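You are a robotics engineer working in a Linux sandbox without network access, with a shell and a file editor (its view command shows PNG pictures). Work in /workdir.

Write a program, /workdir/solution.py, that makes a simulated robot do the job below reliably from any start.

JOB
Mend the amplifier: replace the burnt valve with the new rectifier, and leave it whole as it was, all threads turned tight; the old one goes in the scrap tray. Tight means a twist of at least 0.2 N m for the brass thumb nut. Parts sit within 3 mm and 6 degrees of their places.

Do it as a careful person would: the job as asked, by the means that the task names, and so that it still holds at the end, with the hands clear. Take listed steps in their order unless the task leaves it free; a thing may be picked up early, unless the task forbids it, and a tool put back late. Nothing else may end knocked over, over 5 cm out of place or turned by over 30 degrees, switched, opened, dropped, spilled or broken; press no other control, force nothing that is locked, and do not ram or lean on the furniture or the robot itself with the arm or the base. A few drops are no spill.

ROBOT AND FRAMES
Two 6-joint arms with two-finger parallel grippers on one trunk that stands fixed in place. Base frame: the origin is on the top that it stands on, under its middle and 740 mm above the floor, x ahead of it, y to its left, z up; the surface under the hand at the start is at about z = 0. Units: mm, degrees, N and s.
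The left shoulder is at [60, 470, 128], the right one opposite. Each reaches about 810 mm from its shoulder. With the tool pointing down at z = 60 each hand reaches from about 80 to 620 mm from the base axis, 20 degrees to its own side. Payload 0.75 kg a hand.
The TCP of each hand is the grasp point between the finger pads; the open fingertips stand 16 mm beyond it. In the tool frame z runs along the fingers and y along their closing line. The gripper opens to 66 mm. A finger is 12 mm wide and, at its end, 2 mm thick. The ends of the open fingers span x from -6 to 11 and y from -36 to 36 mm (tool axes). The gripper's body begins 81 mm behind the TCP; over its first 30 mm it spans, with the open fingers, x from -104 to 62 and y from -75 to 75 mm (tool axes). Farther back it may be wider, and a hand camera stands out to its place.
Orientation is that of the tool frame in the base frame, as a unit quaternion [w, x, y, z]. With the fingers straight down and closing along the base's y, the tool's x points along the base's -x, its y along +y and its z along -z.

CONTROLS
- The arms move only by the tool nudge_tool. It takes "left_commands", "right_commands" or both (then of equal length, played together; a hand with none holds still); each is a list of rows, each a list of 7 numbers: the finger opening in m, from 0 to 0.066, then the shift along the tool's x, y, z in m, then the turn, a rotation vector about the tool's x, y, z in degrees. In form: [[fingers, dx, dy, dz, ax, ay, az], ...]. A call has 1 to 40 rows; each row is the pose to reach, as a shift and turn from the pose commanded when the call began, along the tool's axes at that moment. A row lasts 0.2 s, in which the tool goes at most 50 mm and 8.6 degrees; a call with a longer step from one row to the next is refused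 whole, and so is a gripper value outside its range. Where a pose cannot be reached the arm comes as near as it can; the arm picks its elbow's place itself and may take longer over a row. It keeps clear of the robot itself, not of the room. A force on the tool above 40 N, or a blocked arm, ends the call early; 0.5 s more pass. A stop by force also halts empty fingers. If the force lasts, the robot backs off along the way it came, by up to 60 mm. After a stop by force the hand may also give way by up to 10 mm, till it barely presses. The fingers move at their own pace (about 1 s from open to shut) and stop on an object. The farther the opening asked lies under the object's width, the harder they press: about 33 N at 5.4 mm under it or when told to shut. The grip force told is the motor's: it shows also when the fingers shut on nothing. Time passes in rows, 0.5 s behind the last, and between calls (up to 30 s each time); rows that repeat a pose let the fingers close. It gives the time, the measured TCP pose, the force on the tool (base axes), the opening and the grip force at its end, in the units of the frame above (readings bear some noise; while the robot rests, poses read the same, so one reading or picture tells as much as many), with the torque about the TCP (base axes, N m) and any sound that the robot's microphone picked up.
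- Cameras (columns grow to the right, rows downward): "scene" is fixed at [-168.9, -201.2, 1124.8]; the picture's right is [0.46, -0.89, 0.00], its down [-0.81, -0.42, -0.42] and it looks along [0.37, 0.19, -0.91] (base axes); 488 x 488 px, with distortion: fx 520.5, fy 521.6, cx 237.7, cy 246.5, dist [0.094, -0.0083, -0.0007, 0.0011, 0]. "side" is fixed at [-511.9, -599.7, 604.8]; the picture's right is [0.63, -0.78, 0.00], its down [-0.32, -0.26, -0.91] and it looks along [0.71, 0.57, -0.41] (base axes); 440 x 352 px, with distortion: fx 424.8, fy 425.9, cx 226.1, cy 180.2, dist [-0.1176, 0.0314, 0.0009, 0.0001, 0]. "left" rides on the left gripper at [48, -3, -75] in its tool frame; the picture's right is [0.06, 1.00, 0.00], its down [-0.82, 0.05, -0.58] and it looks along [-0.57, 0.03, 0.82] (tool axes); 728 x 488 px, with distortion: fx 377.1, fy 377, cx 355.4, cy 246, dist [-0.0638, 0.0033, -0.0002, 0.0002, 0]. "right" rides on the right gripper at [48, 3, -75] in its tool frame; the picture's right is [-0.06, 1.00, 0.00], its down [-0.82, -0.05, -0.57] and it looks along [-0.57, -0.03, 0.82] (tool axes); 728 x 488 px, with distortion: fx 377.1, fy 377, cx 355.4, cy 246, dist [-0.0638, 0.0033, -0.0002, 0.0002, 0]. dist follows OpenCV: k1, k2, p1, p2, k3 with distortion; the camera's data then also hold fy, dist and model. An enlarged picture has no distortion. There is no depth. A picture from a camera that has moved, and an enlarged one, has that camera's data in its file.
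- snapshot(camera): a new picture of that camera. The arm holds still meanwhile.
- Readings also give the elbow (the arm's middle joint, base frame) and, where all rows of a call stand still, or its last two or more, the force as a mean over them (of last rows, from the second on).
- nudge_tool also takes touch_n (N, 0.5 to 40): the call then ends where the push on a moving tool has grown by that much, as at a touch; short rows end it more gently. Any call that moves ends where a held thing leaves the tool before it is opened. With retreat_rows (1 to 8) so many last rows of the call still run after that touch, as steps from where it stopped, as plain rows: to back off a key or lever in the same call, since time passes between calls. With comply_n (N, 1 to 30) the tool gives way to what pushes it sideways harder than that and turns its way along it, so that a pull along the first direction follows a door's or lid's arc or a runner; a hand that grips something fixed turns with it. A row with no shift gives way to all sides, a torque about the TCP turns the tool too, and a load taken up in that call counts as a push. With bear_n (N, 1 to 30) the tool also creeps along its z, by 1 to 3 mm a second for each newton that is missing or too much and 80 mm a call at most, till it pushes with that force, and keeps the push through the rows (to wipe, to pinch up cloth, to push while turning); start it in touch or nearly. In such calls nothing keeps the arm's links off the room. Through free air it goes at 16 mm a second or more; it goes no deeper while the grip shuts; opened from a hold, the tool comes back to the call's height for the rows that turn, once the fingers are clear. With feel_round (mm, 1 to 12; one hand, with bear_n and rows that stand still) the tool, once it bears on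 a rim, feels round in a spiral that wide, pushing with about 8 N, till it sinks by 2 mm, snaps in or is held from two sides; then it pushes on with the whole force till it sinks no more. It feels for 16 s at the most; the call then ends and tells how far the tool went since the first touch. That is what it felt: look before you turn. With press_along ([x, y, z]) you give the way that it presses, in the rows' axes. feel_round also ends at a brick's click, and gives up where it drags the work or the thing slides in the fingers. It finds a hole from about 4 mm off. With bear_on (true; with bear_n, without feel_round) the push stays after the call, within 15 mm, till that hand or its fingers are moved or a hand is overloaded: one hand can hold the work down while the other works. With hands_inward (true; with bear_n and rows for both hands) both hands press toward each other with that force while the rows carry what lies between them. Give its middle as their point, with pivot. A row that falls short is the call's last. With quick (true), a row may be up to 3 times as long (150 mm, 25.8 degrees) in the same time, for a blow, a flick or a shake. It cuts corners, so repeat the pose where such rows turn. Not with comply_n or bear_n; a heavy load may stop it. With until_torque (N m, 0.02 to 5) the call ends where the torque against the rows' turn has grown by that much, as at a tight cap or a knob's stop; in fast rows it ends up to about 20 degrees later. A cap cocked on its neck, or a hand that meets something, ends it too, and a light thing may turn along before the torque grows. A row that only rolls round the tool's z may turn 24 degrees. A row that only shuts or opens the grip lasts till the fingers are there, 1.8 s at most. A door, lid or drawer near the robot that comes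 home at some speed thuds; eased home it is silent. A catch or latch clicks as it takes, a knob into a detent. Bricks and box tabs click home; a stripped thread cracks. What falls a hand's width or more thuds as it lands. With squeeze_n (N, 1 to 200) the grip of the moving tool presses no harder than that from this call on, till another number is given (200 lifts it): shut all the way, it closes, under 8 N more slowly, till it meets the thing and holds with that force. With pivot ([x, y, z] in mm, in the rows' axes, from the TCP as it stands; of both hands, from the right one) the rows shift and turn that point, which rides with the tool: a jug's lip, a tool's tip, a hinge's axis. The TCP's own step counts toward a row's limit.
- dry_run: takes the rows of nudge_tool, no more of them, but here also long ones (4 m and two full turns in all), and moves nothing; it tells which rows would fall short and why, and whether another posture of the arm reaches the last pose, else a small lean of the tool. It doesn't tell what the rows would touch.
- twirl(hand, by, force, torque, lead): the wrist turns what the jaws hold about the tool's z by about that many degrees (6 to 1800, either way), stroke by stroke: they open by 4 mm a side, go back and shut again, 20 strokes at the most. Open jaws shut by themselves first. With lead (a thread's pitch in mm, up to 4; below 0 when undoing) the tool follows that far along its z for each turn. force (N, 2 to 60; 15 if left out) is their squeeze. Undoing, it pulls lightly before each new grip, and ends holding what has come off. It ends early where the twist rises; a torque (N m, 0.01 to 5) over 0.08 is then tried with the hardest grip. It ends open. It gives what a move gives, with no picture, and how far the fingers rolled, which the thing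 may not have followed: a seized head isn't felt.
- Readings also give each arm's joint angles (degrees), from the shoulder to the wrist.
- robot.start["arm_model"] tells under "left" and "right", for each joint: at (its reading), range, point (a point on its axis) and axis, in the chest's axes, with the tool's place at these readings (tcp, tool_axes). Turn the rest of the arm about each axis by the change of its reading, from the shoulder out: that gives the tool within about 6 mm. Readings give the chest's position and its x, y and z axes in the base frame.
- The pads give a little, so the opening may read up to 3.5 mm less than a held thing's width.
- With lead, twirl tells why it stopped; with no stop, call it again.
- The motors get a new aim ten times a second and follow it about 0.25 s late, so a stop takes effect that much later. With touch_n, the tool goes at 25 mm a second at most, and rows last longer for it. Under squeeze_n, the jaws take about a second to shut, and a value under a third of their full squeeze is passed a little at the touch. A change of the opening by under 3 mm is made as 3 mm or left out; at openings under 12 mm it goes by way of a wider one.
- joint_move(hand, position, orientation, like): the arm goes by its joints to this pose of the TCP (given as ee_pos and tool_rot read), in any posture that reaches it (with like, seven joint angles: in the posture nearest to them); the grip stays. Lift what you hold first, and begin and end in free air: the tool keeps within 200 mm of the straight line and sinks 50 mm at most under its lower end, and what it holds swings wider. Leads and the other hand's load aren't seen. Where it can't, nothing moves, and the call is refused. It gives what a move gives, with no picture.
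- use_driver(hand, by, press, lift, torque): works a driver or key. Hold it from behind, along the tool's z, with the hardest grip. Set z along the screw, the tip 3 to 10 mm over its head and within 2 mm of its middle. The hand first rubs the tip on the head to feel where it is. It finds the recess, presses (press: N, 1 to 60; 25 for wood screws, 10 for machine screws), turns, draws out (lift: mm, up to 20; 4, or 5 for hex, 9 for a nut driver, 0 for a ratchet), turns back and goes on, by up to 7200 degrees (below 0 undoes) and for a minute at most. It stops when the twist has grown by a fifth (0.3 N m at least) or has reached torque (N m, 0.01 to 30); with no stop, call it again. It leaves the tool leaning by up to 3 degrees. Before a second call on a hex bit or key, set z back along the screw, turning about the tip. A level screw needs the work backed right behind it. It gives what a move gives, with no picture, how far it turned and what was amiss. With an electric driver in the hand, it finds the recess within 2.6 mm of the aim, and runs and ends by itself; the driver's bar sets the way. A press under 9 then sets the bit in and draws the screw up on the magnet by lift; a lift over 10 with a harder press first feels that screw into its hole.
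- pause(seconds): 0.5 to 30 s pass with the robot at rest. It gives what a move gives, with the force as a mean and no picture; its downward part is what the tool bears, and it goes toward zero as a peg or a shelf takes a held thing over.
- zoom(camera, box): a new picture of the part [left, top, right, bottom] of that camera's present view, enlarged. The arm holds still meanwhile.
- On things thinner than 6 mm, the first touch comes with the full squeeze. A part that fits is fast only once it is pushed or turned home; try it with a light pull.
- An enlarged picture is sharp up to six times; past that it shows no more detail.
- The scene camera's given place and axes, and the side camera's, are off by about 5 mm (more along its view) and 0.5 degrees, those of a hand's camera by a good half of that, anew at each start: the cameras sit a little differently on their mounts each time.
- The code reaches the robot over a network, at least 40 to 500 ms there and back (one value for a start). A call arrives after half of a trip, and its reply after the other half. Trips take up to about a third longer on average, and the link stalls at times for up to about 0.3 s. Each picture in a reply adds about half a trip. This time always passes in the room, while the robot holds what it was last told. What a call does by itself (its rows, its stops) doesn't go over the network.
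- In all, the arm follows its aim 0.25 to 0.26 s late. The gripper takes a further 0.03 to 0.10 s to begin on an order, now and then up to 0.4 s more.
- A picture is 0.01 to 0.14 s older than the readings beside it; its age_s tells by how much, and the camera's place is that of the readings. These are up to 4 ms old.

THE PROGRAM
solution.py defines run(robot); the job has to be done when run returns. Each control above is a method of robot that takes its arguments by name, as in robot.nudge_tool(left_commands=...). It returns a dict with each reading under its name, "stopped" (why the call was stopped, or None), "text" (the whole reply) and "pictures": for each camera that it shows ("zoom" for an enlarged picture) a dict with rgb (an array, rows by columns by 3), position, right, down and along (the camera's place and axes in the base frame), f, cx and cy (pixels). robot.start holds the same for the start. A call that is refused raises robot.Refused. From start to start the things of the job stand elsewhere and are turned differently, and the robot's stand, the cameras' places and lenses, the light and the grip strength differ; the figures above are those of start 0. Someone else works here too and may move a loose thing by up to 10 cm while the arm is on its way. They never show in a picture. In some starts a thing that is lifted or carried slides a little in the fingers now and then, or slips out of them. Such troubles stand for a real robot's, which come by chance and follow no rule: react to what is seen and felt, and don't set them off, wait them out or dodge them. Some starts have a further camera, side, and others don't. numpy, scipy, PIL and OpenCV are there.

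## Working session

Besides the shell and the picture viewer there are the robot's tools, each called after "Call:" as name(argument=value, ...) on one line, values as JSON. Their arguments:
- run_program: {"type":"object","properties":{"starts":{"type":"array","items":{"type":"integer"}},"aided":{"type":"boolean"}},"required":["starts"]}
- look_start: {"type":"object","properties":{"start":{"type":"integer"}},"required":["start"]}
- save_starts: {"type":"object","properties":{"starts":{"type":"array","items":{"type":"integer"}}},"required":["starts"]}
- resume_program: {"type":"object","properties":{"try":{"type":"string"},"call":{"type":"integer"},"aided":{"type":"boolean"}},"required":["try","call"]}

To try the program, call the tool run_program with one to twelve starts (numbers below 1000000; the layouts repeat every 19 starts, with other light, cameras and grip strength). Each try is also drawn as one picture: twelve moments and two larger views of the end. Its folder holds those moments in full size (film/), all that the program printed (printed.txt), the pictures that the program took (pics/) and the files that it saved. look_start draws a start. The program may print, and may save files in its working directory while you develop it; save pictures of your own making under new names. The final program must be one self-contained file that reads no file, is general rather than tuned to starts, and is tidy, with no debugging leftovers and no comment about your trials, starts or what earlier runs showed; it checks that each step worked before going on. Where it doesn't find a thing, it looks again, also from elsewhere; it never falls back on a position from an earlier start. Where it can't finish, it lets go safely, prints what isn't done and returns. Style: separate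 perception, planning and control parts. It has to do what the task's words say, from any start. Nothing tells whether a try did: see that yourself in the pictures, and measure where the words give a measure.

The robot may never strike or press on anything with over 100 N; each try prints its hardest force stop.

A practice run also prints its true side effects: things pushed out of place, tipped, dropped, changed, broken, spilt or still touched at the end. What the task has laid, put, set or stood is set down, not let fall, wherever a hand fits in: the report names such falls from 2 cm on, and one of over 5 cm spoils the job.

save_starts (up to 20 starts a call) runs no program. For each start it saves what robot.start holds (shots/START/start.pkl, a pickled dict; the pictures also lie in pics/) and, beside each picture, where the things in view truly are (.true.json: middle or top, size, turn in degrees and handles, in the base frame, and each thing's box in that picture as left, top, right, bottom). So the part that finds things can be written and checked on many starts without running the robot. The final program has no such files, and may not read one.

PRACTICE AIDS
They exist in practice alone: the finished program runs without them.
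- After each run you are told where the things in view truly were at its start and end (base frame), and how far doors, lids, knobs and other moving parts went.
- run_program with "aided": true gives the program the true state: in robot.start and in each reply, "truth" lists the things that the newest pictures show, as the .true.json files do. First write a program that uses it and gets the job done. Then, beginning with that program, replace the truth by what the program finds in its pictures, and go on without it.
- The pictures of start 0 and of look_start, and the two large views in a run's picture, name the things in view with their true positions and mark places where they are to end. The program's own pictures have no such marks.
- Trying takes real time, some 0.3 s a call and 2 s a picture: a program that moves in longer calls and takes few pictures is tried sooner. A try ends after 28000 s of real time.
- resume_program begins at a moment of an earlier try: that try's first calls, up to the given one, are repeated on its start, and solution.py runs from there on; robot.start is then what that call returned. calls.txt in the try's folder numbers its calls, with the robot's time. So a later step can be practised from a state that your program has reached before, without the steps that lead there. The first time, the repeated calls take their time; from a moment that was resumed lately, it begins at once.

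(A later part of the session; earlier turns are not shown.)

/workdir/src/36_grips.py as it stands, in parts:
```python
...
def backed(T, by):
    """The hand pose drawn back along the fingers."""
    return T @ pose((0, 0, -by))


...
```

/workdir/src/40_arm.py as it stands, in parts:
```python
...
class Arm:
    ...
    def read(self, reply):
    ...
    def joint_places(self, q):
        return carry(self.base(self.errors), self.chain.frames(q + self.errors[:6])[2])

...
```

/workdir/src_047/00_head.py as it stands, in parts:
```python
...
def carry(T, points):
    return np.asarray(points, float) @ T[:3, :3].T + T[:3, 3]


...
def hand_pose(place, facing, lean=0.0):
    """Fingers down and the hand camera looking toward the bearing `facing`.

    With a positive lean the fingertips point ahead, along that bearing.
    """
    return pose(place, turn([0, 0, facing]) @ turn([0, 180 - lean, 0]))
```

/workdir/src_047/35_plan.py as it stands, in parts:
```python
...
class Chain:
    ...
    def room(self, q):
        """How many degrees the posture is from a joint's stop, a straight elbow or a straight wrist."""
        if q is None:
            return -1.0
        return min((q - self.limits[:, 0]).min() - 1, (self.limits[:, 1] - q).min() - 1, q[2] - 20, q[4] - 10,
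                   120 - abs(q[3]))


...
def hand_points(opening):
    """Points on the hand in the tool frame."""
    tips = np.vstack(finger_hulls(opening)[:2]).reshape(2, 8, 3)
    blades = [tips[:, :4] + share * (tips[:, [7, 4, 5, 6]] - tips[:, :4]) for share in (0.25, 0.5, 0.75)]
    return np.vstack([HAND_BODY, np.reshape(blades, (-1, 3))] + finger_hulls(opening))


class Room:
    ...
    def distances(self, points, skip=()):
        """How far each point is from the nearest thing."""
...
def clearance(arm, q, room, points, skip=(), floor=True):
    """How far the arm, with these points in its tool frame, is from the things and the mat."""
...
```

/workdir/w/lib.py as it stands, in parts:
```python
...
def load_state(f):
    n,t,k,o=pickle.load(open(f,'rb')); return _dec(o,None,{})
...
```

```bash
cd /workdir; cat src/36_grips.py
```

```text
# ======================================================================================
# Planning: grips and places
# ======================================================================================

NUT_GRIP, VALVE_GRIP, CAGE_GRIP = 20.0, 72.0, 131.0  # heights of the grasp point in each part's frame
NUT_LEANS = (0, 15, -15, 30, -30, 40, -40, 48)
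CAGE_LIFT = 110.0  # so far up, the cage is clear of the valves
CAGE_BACK = 58.0  # so far back from their grip, the fingers are clear of the cage


def backed(T, by):
    """The hand pose drawn back along the fingers."""
    return T @ pose((0, 0, -by))


def ease(arm, poses, room, points, skip=(), floor=True, enough=15.0):
    """How well the arm can take all these poses: above zero where it can."""
    postures = [arm.joints_for(T) for T in poses]
    joint_room = min(map(arm.chain.room, postures))
    if joint_room < 2:
        return -1.0
    gap = min(clearance(arm, q, room, points, skip, floor) for q in postures)
    return -1.0 if gap < 0.5 else float(np.sqrt(min(joint_room / 12, 1) * min(gap / enough, 1)))


def best_of(options, rate):
    """The option whose rating, less its cost, is highest, or None; options are (cost, option) pairs."""
    best, merit = None, -np.inf
    for cost, option in sorted(options, key=lambda pair: pair[0]):
        if 1 - cost <= merit:
            break
        rating = rate(option)
        if rating > 0 and rating - cost > merit:
            best, merit = option, rating - cost
    return best


def place_robot(room, arms):
    """Put the robot's own fixed parts into the room, with the berth that the arms give them."""
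    for arm in arms:
        foot = arm.base(arm.errors) @ pose(carry(arm.chain.chest, arm.chain.points[0]) * [1, 1, 0])
        room.put(arm.side + " drum", foot, [((0, 0, 0), (0, 0, 170))], 118)
        room.put(arm.side + " box", foot, [((-205, -60, 0), (0, 60, 60))])
    middle = blend(*[arm.base(arm.errors) for arm in arms], 0.5)
    room.put("mast foot", middle, [((0, 0, 0), (0, 0, 100))], 50)
    room.put("mast", middle @ pose((0, 0, 90), turn([0, -16, 0])), [((0, 0, 0), (0, 0, 700))], 25)


def look_pose(arm, room, point, distance, facing=None, enough=40.0):
    """A hand pose whose camera has the point at that distance: above the fingers, or beside their load."""
    point, points, options = np.asarray(point, float), arm.outline(OPEN), []
    facing = bearing(point - arm.shoulder) if facing is None else facing
    sights = [(-0.3, 0, 1)] if arm.load is None else [(-0.4, 0.5, 1), (-0.4, -0.5, 1)]
    swings, leans = (0, 30, -30, 60, -60, 90, -90, 135, -135), (0, 12, -12, 25, 40)
    for sight, swing, lean in itertools.product(sights, swings, leans):
        T = hand_pose((0, 0, 0), facing + swing, lean)
        T = shifted(T, point - carry(T, arm.mount[:3, 3] + distance * unit(sight)))
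        options.append((abs(swing) / 300 + abs(lean) / 100, T))
    return best_of(options, lambda T: ease(arm, [T], room, points, enough=enough))


def mat_spots(room, mat, middle, reach, free):
    """Places within `reach` of a point where the mat is bare for `free` all round."""
    spots = grid_points(middle, reach, 25.0)
    spots = spots[room.distances(spots + 5 * EZ) >= free]
    return spots[mat.bare(spots[:, None] + disc_points(0.8 * free)).all(1)]


def stud_grip(end, z, swing):
    """The hand at a nut on its stud; the cage leaves it room to swing by 20 degrees either way."""
    return hand_pose((0, end * STUD_Y, z + NUT_GRIP), swing - 90 * end)


def nut_grip(arm, room, nut):
    """A hand pose and an opening that take a loose nut by its rim or, where it is hemmed in, anyhow.

    An upright nut is taken straight from above if there is room for that, and a fallen one
    so that the hand can turn it far toward upright.  The camera should keep it in sight.
    """
    axis, disc = nut.pose[:3, 2], carry(nut.pose, (NUT_HUB + NUT_HEIGHT) / 2 * EZ)
    floor, points = max(carry(nut.pose, nut.points)[:, 2].min(), ground(disc)), {k: hand_points(k) for k in (40, 33)}
    facings, options = np.arange(-180, 180, 15) + (bearing(axis) if abs(axis[2]) < 0.7 else 0), []
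    for facing, lean in itertools.product(facings, NUT_LEANS):
        T = hand_pose((0, 0, 0), facing, lean)
        T = shifted(T, disc - carry(T, (0.5, 0, 10) if nut.upright and not lean else (4, 0, 11.5)))
        tilt = min(angle_between(carry(hand_pose((0, 0, 0), 0, end), axis @ T[:3, :3]), EZ) for end in NUT_LEANS)
        awkward = (0.8 + abs(lean) / 100) * (lean != 0) if nut.upright else max(tilt - 30, 0) / 25
        askew = abs(axis[2]) < 0.7 and abs(axis @ T[:3, 1]) > 0.1
        cost = abs(wrap(facing + 90 * arm.end)) / 400 + awkward + 5 * askew
        for rise, opening in itertools.product((1.5, 4.5), points):
            raised = shifted(T, max(floor + rise - carry(T, points[opening])[:, 2].min(), 0) * EZ)
            options.append((cost + 0.5 * (rise > 2) + 0.5 * (opening < 40), (raised, opening)))

    def rate(option):
        T, opening = option
        sight = np.linspace(disc, carry(backed(T, 20), arm.mount[:3, 3]), 40)[5:]
        rating = ease(arm, [T, backed(T, 55)], room, points[opening], [nut.name], False, 8)
        return rating * (1 if room.distances(sight, [nut.name]).min() > 4 else 0.2)

    return best_of(options, rate)


def nut_place(arm, room, mat, shunned):
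    """A pose for the held nut on the mat, as near upright as can be: near its stud, but away from shunned points."""
    stud, points, hands = on_stud(arm.end, 0)[:3, 3], arm.outline(44), []
    for lean in NUT_LEANS:
        for swing in (0, 45, -45, 90, -90, 180) if lean else (0,):
            hand = hand_pose((0, 0, 0), swing - 90 * arm.end, lean)
            T = shifted(hand, -carry(hand, points)[:, 2].min() * EZ) @ arm.held
            hands.append((abs(swing) / 600 + abs(lean) / 200 + max(angle_between(T[:3, 2], EZ) - 10, 0) / 25, T))
    options = []
    for spot in mat_spots(room, mat, stud, 300, 45):
        crowding = sum(max(0, 150 - np.linalg.norm((spot - point)[:2])) for point in shunned)
        options += [(cost + np.linalg.norm(spot - stud) / 1000 + crowding / 200, shifted(T, spot)) for cost, T in hands]
    return best_of(options, lambda T: ease(arm, [backed(T @ inverse(arm.held), by) for by in (0, 55)], room, points,
                                           floor=False, enough=25 if arm.held[2, 2] < -0.9 else 8))


def cage_grip(arm, room, cage):
    """A hand pose, in the cage's frame, that suits both where the cage is and its place on the amplifier.

    If it can, it leaves the arm reach to spare for a cage that sinks in the fingers.
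    """
    points = hand_points(OPEN)
    options = [(abs(lean) / 50 + (facing < 0) / 10, hand_pose(CAGE_GRIP * EZ, facing, lean))
               for facing in (90, -90) for lean in range(-20, 21, 5)]

    def rate(T):
        poses = [cage.pose @ T, backed(cage.pose @ T, CAGE_BACK), T, shifted(T, CAGE_LIFT * EZ)]
        spare = arm.chain.room(arm.joints_for(shifted(T, (CAGE_LIFT + 25) * EZ))) > 2
        return ease(arm, poses, room, points, [cage.name, "valves"]) * (1 if spare else 0.3)

    return best_of(options, rate)


def cage_place(arm, room, mat):
    """A pose for the held cage on the mat, well clear of everything."""
    footprint = box_points(((-45, -140, 0), (45, 140, 0)), 30)
    points, options = arm.outline(OPEN), []
    spots = grid_points(arm.shoulder, 450, 35.0)
    for yaw in (0, 30, -30, 60, -60, -90):
        prints = spots[:, None] + carry(spin(yaw), footprint)
        bare = mat.bare(prints).mean(1) > 0.97
        for spot, print_ in zip(spots[bare], prints[bare]):
            gap = room.distances(print_ + 5 * EZ).min()
            if gap > 5:
                cost = np.linalg.norm(spot) / 2000 + abs(yaw) / 600 + max(0, 50 - gap) / 100
                options.append((cost, pose(spot - DECK_Z * EZ) @ spin(yaw)))

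    def rate(T):
        down, over, high = (shifted(T @ inverse(arm.held), z * EZ) for z in (0, 28, 90))
        rating = ease(arm, [down, high], room, points, floor=False, enough=30)
        return rating if rating > 0 and Ways(arm, over, room, points).plain() else -1.0

    return best_of(options, rate)


def watching_posts(arm, room):
    """Two poses from which the left camera sees the left flange of a cage that comes down, or None."""
    room = copy.deepcopy(room)
    room.put("cage and hand", np.eye(4), [((-85, -135, 0), (85, 135, 450))])
    posts = [look_pose(arm, room, (0, STUD_Y, 90), 300, facing, 60) for facing in (-45, -100)]
    return None if any(post is None for post in posts) else posts


def socket_grip(arm, room, seat, valve):
    """A hand pose, in an upright valve's frame, that suits both where it stands and its socket."""
    points = hand_points(40)
    options = [(abs(facing) / 400 + lean / 30, hand_pose(VALVE_GRIP * EZ, facing, lean))
               for facing in range(-180, 180, 15) for lean in (0, 6, 12, 18, 24)]

    def rate(T):
        poses = [shifted(place @ T, z * EZ) for place in (seat, valve.pose) for z in (0, 50)]
        return ease(arm, poses, room, points, [valve.name], enough=4)

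    return best_of(options, rate)


def socket_porch(arm, room, seated):
    """The pose from which the hand carries a valve straight in between its neighbours, and back out."""
    options = [(rank / 20, shifted(seated, by)) for rank, by in enumerate(
        [(-55, 0, 30), (-50, 0, 60), (0, 0, 110), (-40, 0, 100), (-45, 0, 30)])]
    over, points = shifted(seated, 30 * EZ), arm.outline()
    return best_of(options, lambda T: min(ease(arm, [T], room, points),
                                          ease(arm, [blend(T, over, 0.5)], room, points, enough=2)))


def lying_grip(arm, room, part, for_standing):
    """A hand pose and an opening that take a lying valve by its glass.

    To stand the valve up afterwards, the fingers have to lean toward its pins.
    """
    valve, axis, floor, options = part.pose, part.pose[:3, 2], ground(part.middle), []
    up, points = unit(EZ - axis * axis[2]), {opening: hand_points(opening) for opening in (42, 35)}
    leans = (35, 25, 45, 15) if for_standing else (0, 15, -15, -30, 30)
    for (rank, lean), side, along, roll, opening in itertools.product(
            enumerate(leans), (1, -1), (66, 74, 56, 46), (0, 7, -7), points):
        top = turn(axis * roll) @ up
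        z, y = -turn(np.cross(top, axis) * lean) @ top, side * np.cross(top, axis)
        T = pose(carry(valve, along * EZ), np.c_[np.cross(y, z), y, z])
        tips = carry(T, [(x, k * opening / 2, 16) for x in (-6, 11) for k in (-1, 1)])
        T = backed(T, (floor + 1.5 - tips[:, 2].min()) / -z[2])
        if not for_standing or carry(inverse(valve) @ T, HAND_BODY)[:, 2].min() > 12:
            cost = 0.06 * rank + 0.01 * abs(along - 68) + 0.03 * abs(roll) + 0.03 * (42 - opening)
            options.append((cost, (T, opening)))
    return best_of(options, lambda option: ease(
        arm, [option[0], backed(option[0], 50), shifted(option[0], 40 * EZ)], room, points[option[1]],
        [part.name], False, 10))


def standing_place(arm, room, mat):
    """A pose for the held valve on its pins, where it can be looked at and taken from every side."""
    if carry(inverse(arm.held), HAND_BODY)[:, 2].min() < 8:
        return None
    fingers, points, options = bearing(inverse(arm.held)[:3, 2]), hand_points(60), []
    for spot in mat_spots(room, mat, arm.shoulder, 460, 50):
        out = spot - arm.shoulder
        for swing in (45, -45, 65, -65):
            cost = 0.002 * abs(np.linalg.norm(out[:2]) - 350) + 0.004 * abs(swing) + 0.001 * np.linalg.norm(spot)
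            options.append((cost, pose(spot) @ spin(bearing(out) + swing - fingers)))

    def rate(T):
        hand, facing = T @ inverse(arm.held), bearing(T[:3, 3] - arm.shoulder)
        rating = ease(arm, [hand, shifted(hand, 30 * EZ), backed(hand, 70)], room, points, floor=False, enough=12)
        tops = [hand_pose(T[:3, 3] + z * EZ, facing + swing) for z, swing in ((72, 0), (140, 0), (72, 120), (72, -120))]
        return rating if rating < 0 else min(rating, ease(arm, tops, room, points))

    return best_of(options, rate)


def laying_way(arm, room, places, floor):
    """Hand poses that lay the held valve down, its pose then, and which of the places that is.

    A place is a middle and a bearing.  The valve touches with its pins and, held lightly,
    tips over between the fingers.
    """
    grasp, tips, points, options = inverse(arm.held)[:3, 3], np.vstack(finger_hulls(30)), hand_points(44), []
    for (rank, (middle, direction)), lean in itertools.product(enumerate(places), range(-35, 46, 5)):
        hand = hand_pose((0, 0, 0), 0, lean)
        hand = spin(direction - bearing((hand @ arm.held)[:3, 2])) @ hand
        axes = (hand @ arm.held)[:3, :3]
        rise = np.degrees(np.arcsin(axes[2, 2]))
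        if not -4 < rise < 62:
            continue
        way, lowest = [], floor + 2.5 - carry(hand, tips)[:, 2].min()
        for angle in np.linspace(rise, 0, int(abs(rise) / 6) + 2):
            cos, sin = heading(angle)[:2]
            pins = middle * [1, 1, 0] - VALVE_LENGTH / 2 * heading(direction)
            pins[2] = floor + max(7 * cos, BASE_RADIUS * cos - PIN_LENGTH * sin)
            valve = pose(pins, turn(np.cross(EZ, heading(direction)) * (rise - angle)) @ axes)
            place = carry(valve, grasp)
            way.append(shifted(hand, np.r_[place[:2], max(place[2], lowest)]))
        options.append((rank / 100 + abs(rise) / 100 + abs(lean) / 200, (way, valve, places[rank])))
    return best_of(options, lambda option: ease(
        arm, [shifted(option[0][0], 40 * EZ), option[0][0], option[0][-1]], room, points, floor=False, enough=8))
```

```bash
cd /workdir; cat src/35_plan.py; grep -n "stopped\|stop" runs/050_start107/log.txt | grep -v "left the tool" | cut -c1-220 | head
```

```text
# ======================================================================================
# Planning: postures, clearance and ways
# ======================================================================================

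JOINTS = [0, 1, 3, 4, 5, 6]


class Chain:
    """The kinematics that the robot reports for an arm, in the base frame."""

    def __init__(self, model, chest):
        self.chest = chest
        self.zero = np.array(model["at"], float)[JOINTS]
        self.limits = np.array(model["range"], float)[JOINTS]
        self.axes = unit(np.array(model["axis"], float)[JOINTS])
        self.points = np.array(model["point"], float)[JOINTS]
        u, _, v = np.linalg.svd(np.array(model["tool_axes"], float).T)
        self.tool = pose(model["tcp"], u @ v)

    def frames(self, q):
        """The tool's pose, and each joint's axis and a point on it."""
        T, axes, points = self.chest, [], []
        for axis, point, angle in zip(self.axes, self.points, q - self.zero):
            axes.append(T[:3, :3] @ axis)
            points.append(T[:3, :3] @ point + T[:3, 3])
            R = turn(axis * angle)
            T = T @ pose(point - R @ point, R)
        return T @ self.tool, np.array(axes), np.array(points)

    def forward(self, q):
        return self.frames(q)[0]

    def motion(self, q):
        """The tool's pose, and its shift and turn for a degree of each joint."""
        T, axes, points = self.frames(q)
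        return T, np.vstack([np.radians(np.cross(axes, T[:3, 3] - points)).T, axes.T])

    def solve(self, goal):
        """The joint angles, elbow up, that reach the goal, or None."""
        axes, (shoulder, elbow, wrist) = self.axes, self.points[[1, 2, 4]]
        local = inverse(self.chest) @ goal
        upper, fore = elbow - shoulder, wrist - elbow
        reach = carry(local @ inverse(self.tool), wrist) - shoulder
        bend = (reach @ reach - upper @ upper - fore @ fore) / (2 * np.linalg.norm(upper) * np.linalg.norm(fore))
        if abs(bend) >= 1:
            return None
        d = np.zeros(6)
        d[0] = angle_about(axes[0], wrist - shoulder, reach)
        d[2] = np.degrees(np.arccos(bend)) - angle_between(upper, fore)
        d[1] = angle_about(axes[1], upper + turn(axes[2] * d[2]) @ fore, turn(-axes[0] * d[0]) @ reach)
        rest = (turn(axes[0] * d[0]) @ turn(axes[1] * d[1]) @ turn(axes[2] * d[2])).T @ local[:3, :3]
        d[3] = angle_about(axes[3], self.tool[:3, 2], rest[:, 2])
        d[4] = angle_between(fore, rest[:, 2]) - angle_between(fore, self.tool[:3, 2])
        rest = (turn(axes[3] * d[3]) @ turn(axes[4] * d[4])).T @ rest
        d[5] = angle_about(axes[5], self.tool[:3, 0], rest[:, 0])
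        T, J = self.motion(self.zero + d)
        return wrap(self.zero + d + np.linalg.solve(J.T @ J + 1e-3 * np.eye(6), J.T @ difference(goal, T)))

    def room(self, q):
        """How many degrees the posture is from a joint's stop, a straight elbow or a straight wrist."""
        if q is None:
            return -1.0
        return min((q - self.limits[:, 0]).min() - 1, (self.limits[:, 1] - q).min() - 1, q[2] - 20, q[4] - 10,
                   120 - abs(q[3]))


HAND_BODY = np.vstack([box_points(box) for box in (
    ((-30, -75, -111), (30, 75, -81)), ((-104, -23, -135), (-55, 23, -81)), ((34, -15, -95), (62, 15, -62)))])


def hand_points(opening):
    """Points on the hand in the tool frame."""
    tips = np.vstack(finger_hulls(opening)[:2]).reshape(2, 8, 3)
    blades = [tips[:, :4] + share * (tips[:, [7, 4, 5, 6]] - tips[:, :4]) for share in (0.25, 0.5, 0.75)]
    return np.vstack([HAND_BODY, np.reshape(blades, (-1, 3))] + finger_hulls(opening))


class Room:
    """What stands on the bench, by name: a pose, boxes in that frame and a sideways rounding."""

    def __init__(self):
        self.things = {}

    def put(self, name, T, boxes, radius=0.0):
        boxes = np.array(boxes, float)
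        self.things[name] = (inverse(T), boxes.mean(1), (boxes[:, 1] - boxes[:, 0]) / 2, radius)

    def take(self, name):
        self.things.pop(name, None)

    def distances(self, points, skip=()):
        """How far each point is from the nearest thing."""
        nearest = np.full(len(points), 1e3)
        for name, (back, middles, halves, radius) in self.things.items():
            if name not in skip:
                gaps = np.maximum(abs(carry(back, points)[:, None] - middles) - halves, 0)
                sideways = np.maximum(np.hypot(gaps[..., 0], gaps[..., 1]) - radius, 0)
                nearest = np.minimum(nearest, np.hypot(sideways, gaps[..., 2]).min(1))
        return nearest


def clearance(arm, q, room, points, skip=(), floor=True):
    """How far the arm, with these points in its tool frame, is from the things and the mat."""
    T, joints = arm.true_pose(q), arm.joint_places(q)
    body = carry(T, points)
    links = np.vstack([np.linspace(joints[2], joints[4], 8), np.linspace(joints[4], carry(T, (0, 0, -125)), 3)])
    gap = min(room.distances(body, skip).min(), room.distances(links, skip).min() - 35, links[:, 2].min() - 35)
    return min(gap, body[:, 2].min() if floor else carry(T, HAND_BODY)[:, 2].min())


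def joint_line(arm, first, last, pace=40.0, swing=7.5):
    """Postures, a row apart, on the straight line between two postures."""
    poses = [arm.chain.forward(q) for q in np.linspace(first, last, 7)]
    shift, angle = np.max([np.linalg.norm(difference(a, b).reshape(2, 3), axis=1) for a, b in zip(poses, poses[1:])], 0)
    return list(np.linspace(first, last, int(6 * max(shift / pace, angle / swing)) + 2)[1:])


class Ways:
    """Ways for an arm, with these points in its tool frame, from where it is to a goal."""

    def __init__(self, arm, goal, room, points):
        self.arm, self.room, self.points = arm, room, points
        self.start, self.goal = arm.pose, goal
        self.first, self.last = arm.q, arm.joints_for(goal)
        self.margin, self.ends = 25.0, None
        if arm.chain.room(self.last) >= 0 and self.gap(self.last) > 0:
            self.ends = [(self.start[:3, 3], self.gap(self.first) - 2), (goal[:3, 3], self.gap(self.last) - 2)]

    def gap(self, q):
        return clearance(self.arm, q, self.room, self.points)

    def clear(self, q):
        """Whether a posture keeps the margin; near a tight end, less will do."""
        place = self.arm.true_pose(q)[:3, 3]
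        return self.gap(q) >= min([self.margin] + [gap + 0.15 * np.linalg.norm(place - end) for end, gap in self.ends])

    def through(self, stops):
        """The path through these postures, or None if it is not clear."""
        if not all(self.arm.chain.room(q) >= 0 and self.clear(q) for q in stops[1:-1]):
            return None
        path = [q for a, b in zip(stops, stops[1:]) for q in joint_line(self.arm, a, b)]
        halves = [(q + p) / 2 for q, p in zip(path, [stops[0]] + path)]
        return path if all(map(self.clear, halves[2::5] + path + halves)) else None

    def raised(self, T, by, aside=(0, 0)):
        """The posture of the pose lifted; where that is out of reach, leaning outward as well."""
        outward = np.cross(unit((T[:3, 3] - self.arm.shoulder) * [1, 1, 0]), EZ)
        for lean in (0, 10, 20, 35):
            q = self.arm.joints_for(pose(T[:3, 3] + np.r_[aside, by], turn(outward * lean) @ T[:3, :3]))
            if self.arm.chain.room(q) >= 0:
                return q
        return None

    def detours(self):
        """The plain ways: straight, over the top, and drawn in toward the shoulder."""
        ends, highest = (self.start, self.goal), max(self.start[2, 3], self.goal[2, 3])
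        yield []
        for rise in (30, 60, 100, 150, 200):
            yield [self.raised(T, rise) for T in ends]
            yield [self.raised(T, max(highest + rise - 30 - T[2, 3], 5)) for T in ends]
        inward = [(self.arm.shoulder - T[:3, 3])[:2] for T in ends]
        for radius, rise in itertools.product((330, 270, 220), (10, 60)):
            up, down = (self.raised(T, rise) for T in ends)
            a, b = (self.raised(T, highest + rise - T[2, 3], way - radius * unit(way)) for T, way in zip(ends, inward))
            yield from ([up, b], [a, down], [up, a, b], [a, b, down])

    def plain(self):
        paths = (self.through([self.first] + vias + [self.last]) for vias in self.detours())
        return self.ends and next(filter(None, paths), None)

    def grow(self, branches, q):
        """Lengthen the nearest branch of a tree toward a posture, as far as that is clear."""
        branch = min(branches, key=lambda branch: np.linalg.norm((branch[-1] - q) * [2, 2, 2, 1, 1, 0.5]))
        line = list(itertools.takewhile(self.clear, joint_line(self.arm, branch[-1], q, 20.0, 4.0)))
        branches += [branch + [stop] for stop in line[::-5][::-1]]
        return branches[-1] if line else branch

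    def winding(self, tries=400):
        """A path found by random trees that grow from both ends, or None."""
        chance, trees = np.random.default_rng(0), ([[self.first]], [[self.last]])
        for k in range(tries if self.ends else 0):
            self.margin = np.interp(k, (tries / 4, tries / 2), (25.0, 12.0))
            mine, others = trees[k % 2], trees[1 - k % 2]
            around = self.arm.true_pose(mine[chance.integers(len(mine))][-1])
            T = pose(around[:3, 3], blend(self.start, self.goal, chance.random())[:3, :3]) @ spin(chance.normal() * 25)
            q = self.raised(T, min(chance.normal(25, 60), 420 - T[2, 3]), chance.normal(size=2) * 80)
            if q is not None:
                branch = self.grow(mine, q)
                met = self.grow(others, branch[-1])
                if np.allclose(met[-1], branch[-1]):
                    return self.shortened((branch + met[-2::-1])[::1 - 2 * (k % 2)])
        return None

    def shortened(self, stops):
        """The path through these postures, less those that can be left out."""
        path, here = [], 0
        while here < len(stops) - 1:
            there = next((k for k in range(len(stops) - 1, here + 1, -1) if self.through([stops[here], stops[k]])),
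                         here + 1)
            path, here = path + joint_line(self.arm, stops[here], stops[there], 20.0, 4.0), there
        return path
985: 417   992    . l [ 16.7 110.8  79.3] z [  0.3 -15. ] f-90.8 F [ 2.6 -1.9  0.6] Tz -0.03 w 22.1 gf 0.0 stopped in row 1 (left hand): the force on the tool passed its limit at 40 N (the readings are from after the sto
```

```bash
cd /workdir; grep -n "CHASSIS\b.*=\|^CORES\|^BELLS\|^CAPACITOR\|^CAGE\|def box_points" -A2 src/00_head.py src/20_models.py | head -60; ls runs/050_start112/ | head -80 | tr '\n' ' '; awk '$1>=405 && $1<=420' runs/050_start107/log.txt | grep -v fits | cut -c1-200
```

```text
src/00_head.py:116:def box_points(box, spacing=20.0):
src/00_head.py-117-    """Points all over the faces of a box."""
src/00_head.py-118-    ticks = [np.linspace(a, b, int(np.ceil((b - a) / spacing)) + 1) for a, b in zip(*box)]
--
src/20_models.py:11:CHASSIS = ((-45, -140, 8), (125, 140, DECK_Z))
src/20_models.py:12:CAGE = ((-26.8, -74.7, DECK_Z), (26.8, 74.7, 156))
src/20_models.py-13-FLANGES = [((-16, -126.8, DECK_Z), (16, -74.7, 53)), ((-16, 74.7, DECK_Z), (16, 126.8, 53))]
src/20_models.py:14:CORES = [((78.2, -112.8, DECK_Z), (105.9, -37.1, 112)), ((78.2, 37.1, DECK_Z), (105.9, 112.8, 112))]
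src/20_models.py:15:BELLS = [((66, -107, 49), (119, -43, 107)), ((66, 43, 49), (119, 107, 107))]
src/20_models.py:16:CAPACITOR = ((79, -16, DECK_Z), (111, 16, 108))
src/20_models.py-17-SOCKET_Y, SOCKET_Z = 46.0, 64.0
src/20_models.py-18-SOCKETS = [((-16, y - 16, DECK_Z), (16, y + 16, SOCKET_Z)) for y in (-SOCKET_Y, 0, SOCKET_Y)]
calls.txt film film.png log.txt pics printed.txt solution.py st_0050_lift_nut.pkl st_0053_set_down.pkl st_0105_lift_nut.pkl st_0108_set_down.pkl st_0123_pick_nut.pkl st_0123_take_nut.pkl st_0139_drop.pkl st_0139_search.pkl st_0141_pick_nut.pkl st_0141_take_nut.pkl st_0155_set_down.pkl st_0172_pick_nut.pkl st_0183_set_down.pkl st_0200_pick_nut.pkl st_0216_drop.pkl st_0216_search.pkl st_0218_pick_nut.pkl st_0218_take_nut.pkl st_0226_set_down.pkl st_0242_pick_nut.pkl st_0254_set_down.pkl st_0271_pick_nut.pkl st_0286_drop.pkl st_0286_search.pkl st_0288_pick_nut.pkl st_0288_take_nut.pkl st_0296_set_down.pkl st_0313_pick_nut.pkl st_0330_drop.pkl st_0330_search.pkl st_0332_pick_nut.pkl st_0332_take_nut.pkl st_0345_recovered.pkl st_0345_search.pkl st_0347_pick_nut.pkl st_0347_take_nut.pkl st_0357_pick_nut.pkl st_0357_recovered.pkl st_0357_take_nut.pkl st_0368_set_down.pkl st_0385_pick_nut.pkl st_0387_search.pkl st_0397_set_down.pkl st_0414_pick_nut.pkl st_0426_set_down.pkl st_0431_recovered.pkl st_0431_set_down.pkl st_0433_end.pkl views.pkl  405   967  pic 85 left zoom
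 405   967 =check_hold -> None held T([ 0.5  0.  17.2] b90.2 z[ 0.2  0.6 -1. ]) at T([ -2.8 111.6  89.7] b14.8 z[1.7 0.3 1. ]) 
 405   967 >travel  L T([ 17.9 120.8 123.4] b71.5 z[ -5.9 -17.5  -0.9])
 406   970  . l [ 17.6 121.  122.3] z [ -5.7 -17.4] f-108.3 F [ 0.7 -5.4  0.5] Tz 0.04 w 22.7 gf 33.0 
 407   972 . l [ 17.5 121.  122.4] z [ -5.7 -17.5] f-108.2 F [-0.5 -0.4 -0.3] Tz 0.03 w 35.7 gf 0.1 
 408   975 #### DROP left [ 18. 121. 123.]
 408   975 >search  L left thumb nut
 408   975  >look_at  L [ 16.7 118.2  60. ] 170 -76.43
 408   975   >travel  L T([ 14.8 137.4 146.8] b103.6 z[  2.8 -11.6  -1. ]) 66.00
 409   977    . l [ 15.  139.1 145.5] z [  2.5 -11.6] f-76.3 F [ 1.1  0.  -4.1] Tz -0.06 w 65.7 gf 0.1 
 410   977   pic 86 left 
 410   977   sight L True 0.64/241 moved [ 0.1 -0.   0.1  0.1 -0.1  0. ]
 410   977  =look_at -> pic86  
 410   977  =spot  left thumb nut pic86 -> True mid [ 18.8 111.4  58.1] true [ 19. 112.  59.] yaw 95.0 tilt 22 
 410   977 >take_nut  L left thumb nut
 410   977  >pick_nut  L left thumb nut
 410   977   >approach  L left thumb nut  55 20
 410   977    =nut_grip L  left thumb nut -> (T([ 19.6 110.5  72.1] b90.0 z[  0.  -14.8  -1. ]),40)  
 410   977    >travel  L T([ 19.6 124.7 125.2] b90.0 z[  0.  -14.8  -1. ]) 40
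 411   983     . l [ 19.2 123.1 126.9] z [  0.3 -14.9] f-90.2 F [-1.2 -2.3  3.4] Tz 0.04 w 39.7 gf 0.1 
 412   983    pic 87 left 
 412   983    sight L True 0.72/208 moved [ 0.3 -0.1  0.6 -0.  -0.  -0.3]
 412   983    =spot  left thumb nut pic87 -> True mid [ 19.1 111.8  59. ] true [ 19. 112.  59.] yaw 95.0 tilt 22 
 412   983    >settle L T([ 19.7 116.   92.3] b89.9 z[  0.3 -14.8  -1. ]) within=0.70
 413   987     . l [ 20.5 116.7  92.4] z [  0.1 -14.6] f-90.0 F [ 1.4 -0.2  3.6] Tz -0.01 w 39.7 gf 0.1 
 414   988     . l [ 19.9 116.2  91.1] z [  0.2 -14.7] f-89.9 F [2.1 0.  0.8] Tz -0.05 w 39.7 gf 0.0 
 414   988    =settle -> 0.28  
 415   988    pic 88 left 
 415   988    =stays left thumb nut pic88 -> True  
 416   990    . l [ 19.3 112.1  79.6] z [  0.1 -15. ] f-90.3 F [ 0.1 12.4 23.3] Tz -0.28 w 39.8 gf 0.1 
 416   990   =approach -> T([ 19.8 110.8  73. ] b89.9 z[  0.3 -14.8  -1. ])  cpu5
 416   990   >grasp  L left thumb nut
 417   992    . l [ 16.7 110.8  79.3] z [  0.3 -15. ] f-90.8 F [ 2.6 -1.9  0.6] Tz -0.03 w 22.1 gf 0.0 stopped in row 1 (left hand): the force on the tool passed its limit at 40 N (the readings are fr
 418   993   . l [ 15.3 113.3 107.4] z [ -0.1 -14.7] f-90.8 F [-0.4  0.3 -4. ] Tz 0.04 w 8.4 gf 32.9 
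 418   993  =pick_nut -> False  cpu5
 418   993  =nut_place L   ([-126.9  185.8   13.4],[ 101.9 -280.1   13.3]) -> T([-202.5   36.8    5. ] b0.4 z[22.  -0.5  0.9])  
 418   993  >set_down  L T([-202.5   36.8    5. ] b0.4 z[22.  -0.5  0.9]) 44 55
 418   993   >travel  L T([-200.    37.    59.6] b90.0 z[ -0.  -14.8  -1. ])
 419   996    . l [-198.6   39.8   60.3] z [  0.7 -14.7] f-90.8 F [1.9 5.6 0. ] Tz 0.07 w 8.4 gf 32.6 
 420   996   pic 89 left 
 420   996   sight L False 1.00/10 1.00/10 moved [0. 0. 0. 0. 0. 0.]
 420   996   >check_hold  L pic89
 420   996   =check_hold -> None held T([ 6.7 -2.5 25.7] b83.5 z[-14.2  22.   -0.9]) at T([-201.6   38.6   33.5] b-0.3 z[21.3 -0.8  0.9]) 
 420   996   >settle L T([-200.    37.    43.6] b90.0 z[ -0.  -14.8  -1. ]) within=2.00 twist=3.00
```

```bash
cd /workdir; cat src/40_arm.py; ls runs/050_start112/film; cat > /tmp/a.py <<'E'
exec(open('/workdir/w/lib.py').read())
rep=load_state('runs/050_start112/st_0242_pick_nut.pkl'); arm=rep.right
T=arm.pose; print(T.round(2))
pts=carry(T,hand_points(44)); d=rep.room.distances(pts,['right thumb nut']); i=np.argsort(d)[:5]; print(d[i],pts[i].round(),hand_points(44)[i].round())
print(clearance(arm,arm.q,rep.room,hand_points(44),['right thumb nut']))
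print(arm.joint_places(arm.q).round())
for by in (0,10,20,30,40,55):
    G=backed(hand_pose((-50.1,-312.4,20.7),90,-38.3),by); 
    pts=carry(G,hand_points(44)); d=rep.room.distances(pts,['right thumb nut']); print(by,G[:3,3].round(),d.min().round(1),hand_points(44)[d.argmin()])
E
OMP_NUM_THREADS=1 python3 /tmp/a.py
```

```text
# ======================================================================================
# Control: one arm
# ======================================================================================

OPEN = 66.0
PLAY = np.array([0.25, 0.42, 0.33, 0.08, 0.03, 0.27])  # how far a moving joint trails its aim
STIFFNESS = np.array([43.0, 265.0, 227.0, 10.4, 37.1, 10.4])  # of each joint, in N m a radian


class Arm:
    """An arm that learns from its camera where its hand truly is, and moves by that.

    The true pose is  base @ forward(q + offsets) @ tool.  A Kalman filter keeps the 18
    numbers of offsets, base and tool.  `aim` is the posture that is commanded at present.
    `load` is the part in the fingers, if any, and `held` its pose in the tool frame.
    """

    def __init__(self, robot, side, start):
        self.robot, self.side = robot, side
        self.end = 1 if side == "left" else -1
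        chest = pose(start["chest position"], np.array(start["chest axes"], float).T)
        self.chain = Chain(start["arm_model"][side], chest)
        self.read(start)
        self.opening = OPEN
        self.rated_mount = inverse(self.read_pose) @ View(start["pictures"][side]).pose
        self.mount, self.balance = self.rated_mount, np.ones(3)
        self.bench = np.eye(4)
        self.errors = np.zeros(18)
        self.cov = np.diag(np.array([1.2, 1, 1, 2.5, 2, 2.5, 12, 12, 3, 0.6, 0.6, 2, 1, 1, 1, 0.3, 0.3, 0.3]) ** 2)
        self.aim = self.q.copy()
        self.load = self.held = self.last_view = None
        self.resting = False

    # ---- readings and the true pose

    def read(self, reply):
        w, x, y, z = reply[self.side + "_tool_rot"]
        self.q = np.array(reply[self.side + "_joint angles"], float)[JOINTS]
        self.locate(pose(reply[self.side + "_ee_pos"], Rotation.from_quat([x, y, z, w]).as_matrix()))
        self.force = np.array(reply[self.side + "_force"], float)
        self.torque = np.array(reply[self.side + "_ft_torque"], float)
        self.width = float(reply[self.side + "_grip_width"])
        self.grip_force = float(reply[self.side + "_gripper_force"])
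        self.stopped, self.text = reply.get("stopped"), reply.get("text", "")

    def locate(self, read_pose):
        """Refine the joint angles by a reading of the tool's pose."""
        self.read_pose = read_pose
        T, J = self.chain.motion(self.q)
        weight = np.array([1, 1, 1, 0.5, 0.5, 0.5])
        J, miss = J * weight[:, None], difference(read_pose, T) * weight
        self.q = self.q + np.linalg.solve(J.T @ J + np.eye(6), J.T @ miss)

    def base(self, errors):
        foot = pose(carry(self.chain.chest, self.chain.points[0]))
        return inverse(self.bench) @ foot @ step(errors[6:12]) @ inverse(foot)

    def true_pose(self, q, errors=None):
        errors = self.errors if errors is None else errors
        return self.base(errors) @ self.chain.forward(q + errors[:6]) @ step(errors[12:])

    @property
    def pose(self):
        return self.true_pose(self.q)

    @property
    def place(self):
        return self.pose[:3, 3]

    def joint_places(self, q):
        return carry(self.base(self.errors), self.chain.frames(q + self.errors[:6])[2])

    @property
    def shoulder(self):
        return self.joint_places(self.q)[1]

    def joints_for(self, goal):
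        q = self.chain.solve(inverse(self.base(self.errors)) @ goal @ inverse(step(self.errors[12:])))
        return None if q is None else q - self.errors[:6]

    def reach_for(self, goal):
        q = self.joints_for(goal)
        if q is None:
            raise Trouble(f"the {self.side} arm cannot reach {np.round(goal[:3, 3])}")
        return q

    def outline(self, opening=0.0):
        """Points on the hand and its load, in the tool frame."""
        if self.load is None:
            return hand_points(max(self.width, opening or 0.0))
        return np.vstack([hand_points(self.width), carry(self.held, self.load.points)])

    @property
    def slipped(self):
        return self.load is not None and not self.load.fills(self.width, 7)

    def heard(self, sound):
        return any(line.startswith("heard") and sound in line for line in self.text.splitlines())

    # ---- the hand camera

    def view(self, picture):
        view = View(picture)
        self.locate(view.pose @ inverse(self.rated_mount))
        view = view.at(self.mount).balanced(self.balance)
        hulls = finger_hulls(max(self.width, 0.0))
        for hull in hulls + ([] if self.load is None else [carry(self.held, self.load.points)]):
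            view = view.without(hull, 5 * view.focal[0] / 377)
        return view.at(self.pose @ self.mount)

    def picture(self):
        return self.robot.snapshot(camera=self.side)["pictures"][self.side]

    def look(self):
        self.last_view = self.view(self.picture())
        return self.last_view

    def look_closely(self, point, radius):
        """An enlarged view of what lies within `radius` of a point."""
        whole = self.last_view.at(self.pose @ self.mount)
        middle = whole.pixels(point)
        half = max(radius * whole.focal[0] / max(whole.depth(point), 20.0), whole.height / 12)
        half = min(half, whole.height / 2) * np.array([whole.width / whole.height, 1])
        middle = np.clip(middle, half, np.array([whole.width, whole.height]) - half)
        box = [int(round(v)) for v in np.r_[middle - half, middle + half]]
        return self.view(self.robot.zoom(camera=self.side, box=box)["pictures"]["zoom"])

    def calibrate_mount(self, pictures):
        """Find how the camera truly sits, from the open fingers in its pictures."""
        views = [View(picture).at(self.mount) for picture in pictures]
        fit = fit_edges(views, finger_model(OPEN + 0.05), lambda x: self.mount @ inverse(self.mount @ step(x)),
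                        [2.5, 2.5, 3.5, 0.25, 0.25, 0.25], (28, 20, 14, 8, 5, 3, 2))
        if fit.good(0.6):
            self.mount = self.mount @ step(fit.x)
        return fit.good(0.6)

    def camera_slopes(self):
        back = inverse(self.pose @ self.mount)
        return np.stack([step_of(back @ self.true_pose(self.q, self.errors + 0.01 * e) @ self.mount) / 0.01
                         for e in np.eye(18)], 1)

    def sight(self, model, view):
        """Correct the hand's pose by how the amplifier looks in a view; tells whether it was seen."""
        drift = np.array([0.02, 0.03, 0.03, 0.06, 0.06, 0.08] + [0.1] * 3 + [0] * 3 + [0.05] * 3 + [0] * 3)
        self.cov = self.cov + np.diag(drift ** 2)
        H, camera = self.camera_slopes(), view.pose
        doubt = H @ self.cov @ H.T
        loose = doubt + np.diag([1.5, 1.5, 1.5, 0.5, 0.5, 0.5]) ** 2

        def place(x):
            return camera @ inverse(camera @ step(x))

        fit = None
        if np.sqrt(np.trace(doubt[3:, 3:])) < 1.5:
            fit = fit_edges([view], model, place, loose, (9, 5, 3, 2))
        if fit is None or not fit.good():
            start = np.r_[0, 0, 0, search_camera_turn(view, model)]
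            fit = fit_edges([view], model, place, 4 * loose + np.eye(6), (16, 12, 8, 5, 3, 2), start)
        if not fit.good(count=50):
            return False
        noise = fit.cov + np.diag([0.1, 0.1, 0.1, 0.03, 0.03, 0.03]) ** 2
        gain = self.cov @ H.T @ np.linalg.inv(doubt + noise)
        before, seen = self.errors.copy(), camera @ step(fit.x)
        for _ in range(3):
            miss = step_of(inverse(self.pose @ self.mount) @ seen)
            self.errors = before + gain @ (miss + H @ (self.errors - before))
        self.cov = self.cov - gain @ H @ self.cov
        return True

    # ---- moves

    def command(self, steps, openings, **options):
        """One call of rows: each a step from the present command, with an opening."""
        rows = [[float(v) for v in np.r_[np.clip(opening, 0, OPEN) / 1000, x[:3] / 1000, x[3:]]]
                for x, opening in zip(np.array(steps, float), openings)]
        try:
            self.read(self.robot.nudge_tool(**{self.side + "_commands": rows}, **options))
        except self.robot.Refused as refusal:
            raise Trouble(f"a move was refused: {refusal}") from refusal
        self.opening, self.resting = openings[-1], False
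        aim = self.chain.solve(self.chain.forward(self.aim) @ step(steps[-1]))
        self.aim = self.q.copy() if self.stopped or aim is None else aim
        if self.slipped:
            raise Trouble(f"the {self.load.name} has slipped out of the fingers")

    def send(self, aims, opening=None):
        """Command the joints through these aims, with as many rows as the row limits ask for."""
        poses = [self.chain.forward(self.aim)]
        for aim in map(self.chain.forward, aims):
            last, d = poses[-1], difference(aim, poses[-1])
            count = int(max(np.linalg.norm(d[:3]) / 48, np.linalg.norm(d[3:]) / 8.3)) + 1
            poses += [blend(last, aim, (i + 1) / count) for i in range(count)]
        for first in range(0, len(poses) - 1, 40):
            steps = [step_of(inverse(poses[first]) @ T) for T in poses[first + 1:first + 41]]
            self.command(steps, [self.opening if opening is None else opening] * len(steps))
            if self.stopped:
                raise Trouble(f"the {self.side} hand was {self.stopped}")

    def route(self, goals, pace, swing):
        """Joint angles, a row apart, along straight lines through the goals."""
        q, now, path = self.q, self.pose, []
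        for goal in goals:
            d = difference(goal, now)
            count = int(np.ceil(max(np.linalg.norm(d[:3]) / pace, np.linalg.norm(d[3:]) / swing, 1e-3)))
            for i in range(count):
                q, before = self.reach_for(blend(now, goal, (i + 1) / count)), q
                if self.chain.room(q) < min(-3, self.chain.room(before)) or abs(q - before).max() > 40:
                    raise Trouble(f"the {self.side} arm cannot go straight to {np.round(goal[:3, 3])}")
                path.append(q)
            now = goal
        return path

    def lead(self, path):
        """Aims that lead each joint by its play, so that the hand keeps to the path."""
        aims, lag, q = [], self.aim - self.q, self.q
        for goal in path:
            lag = np.where(abs(goal - q) > 0.025, np.sign(goal - q) * PLAY, lag)
            aims.append(goal + lag)
            q = goal
        return aims, lag

    def follow(self, path, opening=None):
        """Run along a path of joint angles."""
        for first in range(0, len(path), 18):
            aims, meant = self.lead(path[first:first + 18])
            self.send(aims, opening)
            lag = self.aim - self.q
            self.aim = self.q + np.where(abs(lag - meant) < PLAY, 0.5 * (lag + meant), meant)

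    def move(self, *goals, pace=15.0, swing=7.0, opening=None):
        self.follow(self.route(goals, pace, swing), opening)

    def settle(self, goal, tip=(0, 0, 0), within=0.3, twist=0.5):
        """Close in on a pose; `tip` (tool frame) is the point that has to come over its place.

        The big joints stick and slip, so the last millimetres are left to the wrist.
        """
        for _ in range(3):
            d = difference(goal, self.pose)
            if np.linalg.norm(d[:2]) < 2.5 and abs(d[2]) < 2 and np.linalg.norm(d[3:5]) < 1:
                break
            self.move(goal, pace=6.0, swing=3.0)

        def miss(q):
            T = self.true_pose(q)
            return np.r_[(carry(goal, tip) - carry(T, tip))[:2], difference(goal, T)[5]]

        for _ in range(6):
            left = miss(self.q)
            if np.linalg.norm(left[:2]) < within and abs(left[2]) < twist:
                break
            slopes = np.stack([(left - miss(self.q + 0.01 * e)) / 0.01 for e in np.eye(6)[3:]], 1)
            change = np.r_[0, 0, 0, np.linalg.solve(slopes.T @ slopes + 0.01 * np.eye(3), slopes.T @ left)]
            change[5] *= abs(change[5]) > 0.6 * twist
            self.follow([self.q + 0.85 * change] * 2)
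        return float(np.linalg.norm(miss(self.q)[:2]))

    def touch_down(self, goal, start, depth, expected=2.0):
        """Lower the hand by small steps until it bears on something; gives its height above the goal.

        Friction shows as force, so above the `expected` height only a clear halt counts.
        """
        self.move(shifted(goal, start * EZ), pace=4.0)
        free = max(self.force[2], 0.0)
        for z in np.arange(start - 2, -depth, -2.0):
            self.send(self.lead([self.reach_for(shifted(goal, z * EZ))])[0])
            height = self.place[2] - goal[2, 3]
            if height - z > 6 or (height < expected and height - z > 1.5 and self.force[2] - free > 4):
                break
        return self.place[2] - goal[2, 3]

    def strain(self, goal, force, straight=0.0, twist=0.0):
        """Aim past a pose by as much as makes the soft joints give this upward force there.

        With `straight` near 1 the force is less pure, but the hand springs straight up if it comes free.
        With `twist` the hand also rolls so far either way.
        """
        q = self.reach_for(goal)
        torques = np.degrees(self.chain.motion(q)[1][2]) * force / 1000
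        pure = q + np.degrees(torques / STIFFNESS)
        upright = self.joints_for(shifted(goal, (self.true_pose(pure)[2, 3] - goal[2, 3]) * EZ))
        aim = pure if upright is None else pure + straight * (upright - pure)
        shares = (0, 0.5, 1, 0.5, 0, -0.5, -1, -0.5, 0, 0) if twist else (0, 0)
        self.send([aim + share * twist * np.eye(6)[5] for share in shares])

    def held_down(self):
        """Try to lift the hand a little; True if something keeps it where it is."""
        before = self.place[2]
        self.send(self.lead(self.route([shifted(self.pose, 13 * EZ)], 5.0, 3.0))[0])
        return self.place[2] - before < 6.5

    def relax(self):
        """Take the strain off the joints, so that the hand does not spring when it lets go."""
        self.send([self.q] * 2)

    def grip(self, opening, squeeze=200):
        self.command(np.zeros((2, 6)), [opening] * 2, squeeze_n=squeeze)

    def roll(self, rows, **options):
        """Turn about the fingers' axis; each row is an opening and an angle, clockwise from above."""
        self.command([(0, 0, 0, 0, 0, angle) for _, angle in rows], [opening for opening, _ in rows], **options)
00_0s.png
01_33s.png
02_75s.png
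03_127s.png
04_176s.png
05_226s.png
06_318s.png
07_409s.png
08_509s.png
09_629s.png
10_819s.png
11_996s.png
[[   0.02   -1.      0.    -55.56]
 [  -0.68   -0.02   -0.73 -293.64]
 [   0.73    0.01   -0.68   53.87]
 [   0.      0.      0.      1.  ]]
[ 7.1   9.22  9.93 11.62 18.98] [[ -35. -137.   57.]
 [ -51. -137.   57.]
 [ -35. -150.   45.]
 [ -51. -150.   45.]
 [ -81. -124.   70.]] [[-104.  -23. -117.]
 [-104.   -8. -117.]
 [-104.  -23.  -99.]
 [-104.   -8.  -99.]
 [-104.   23. -135.]]
7.098537789042446
[[ -49. -529.   80.]
 [ -49. -529.  128.]
 [ -52. -372.  390.]
 [ -55. -222.  257.]
 [ -56. -148.  191.]
 [ -55. -224.  120.]]
0 [ -50. -312.   21.] 14.1 [-104.  -23. -135.]
10 [ -50. -306.   29.] 13.4 [-104.  -23. -117.]
20 [ -50. -300.   36.] 15.0 [-104.  -23. -117.]
30 [ -50. -294.   44.] 13.2 [-104.  -23.  -99.]
40 [ -50. -288.   52.] 15.8 [-104.  -23.  -81.]
55 [ -50. -278.   64.] 14.5 [-104.  -23.  -81.]
```

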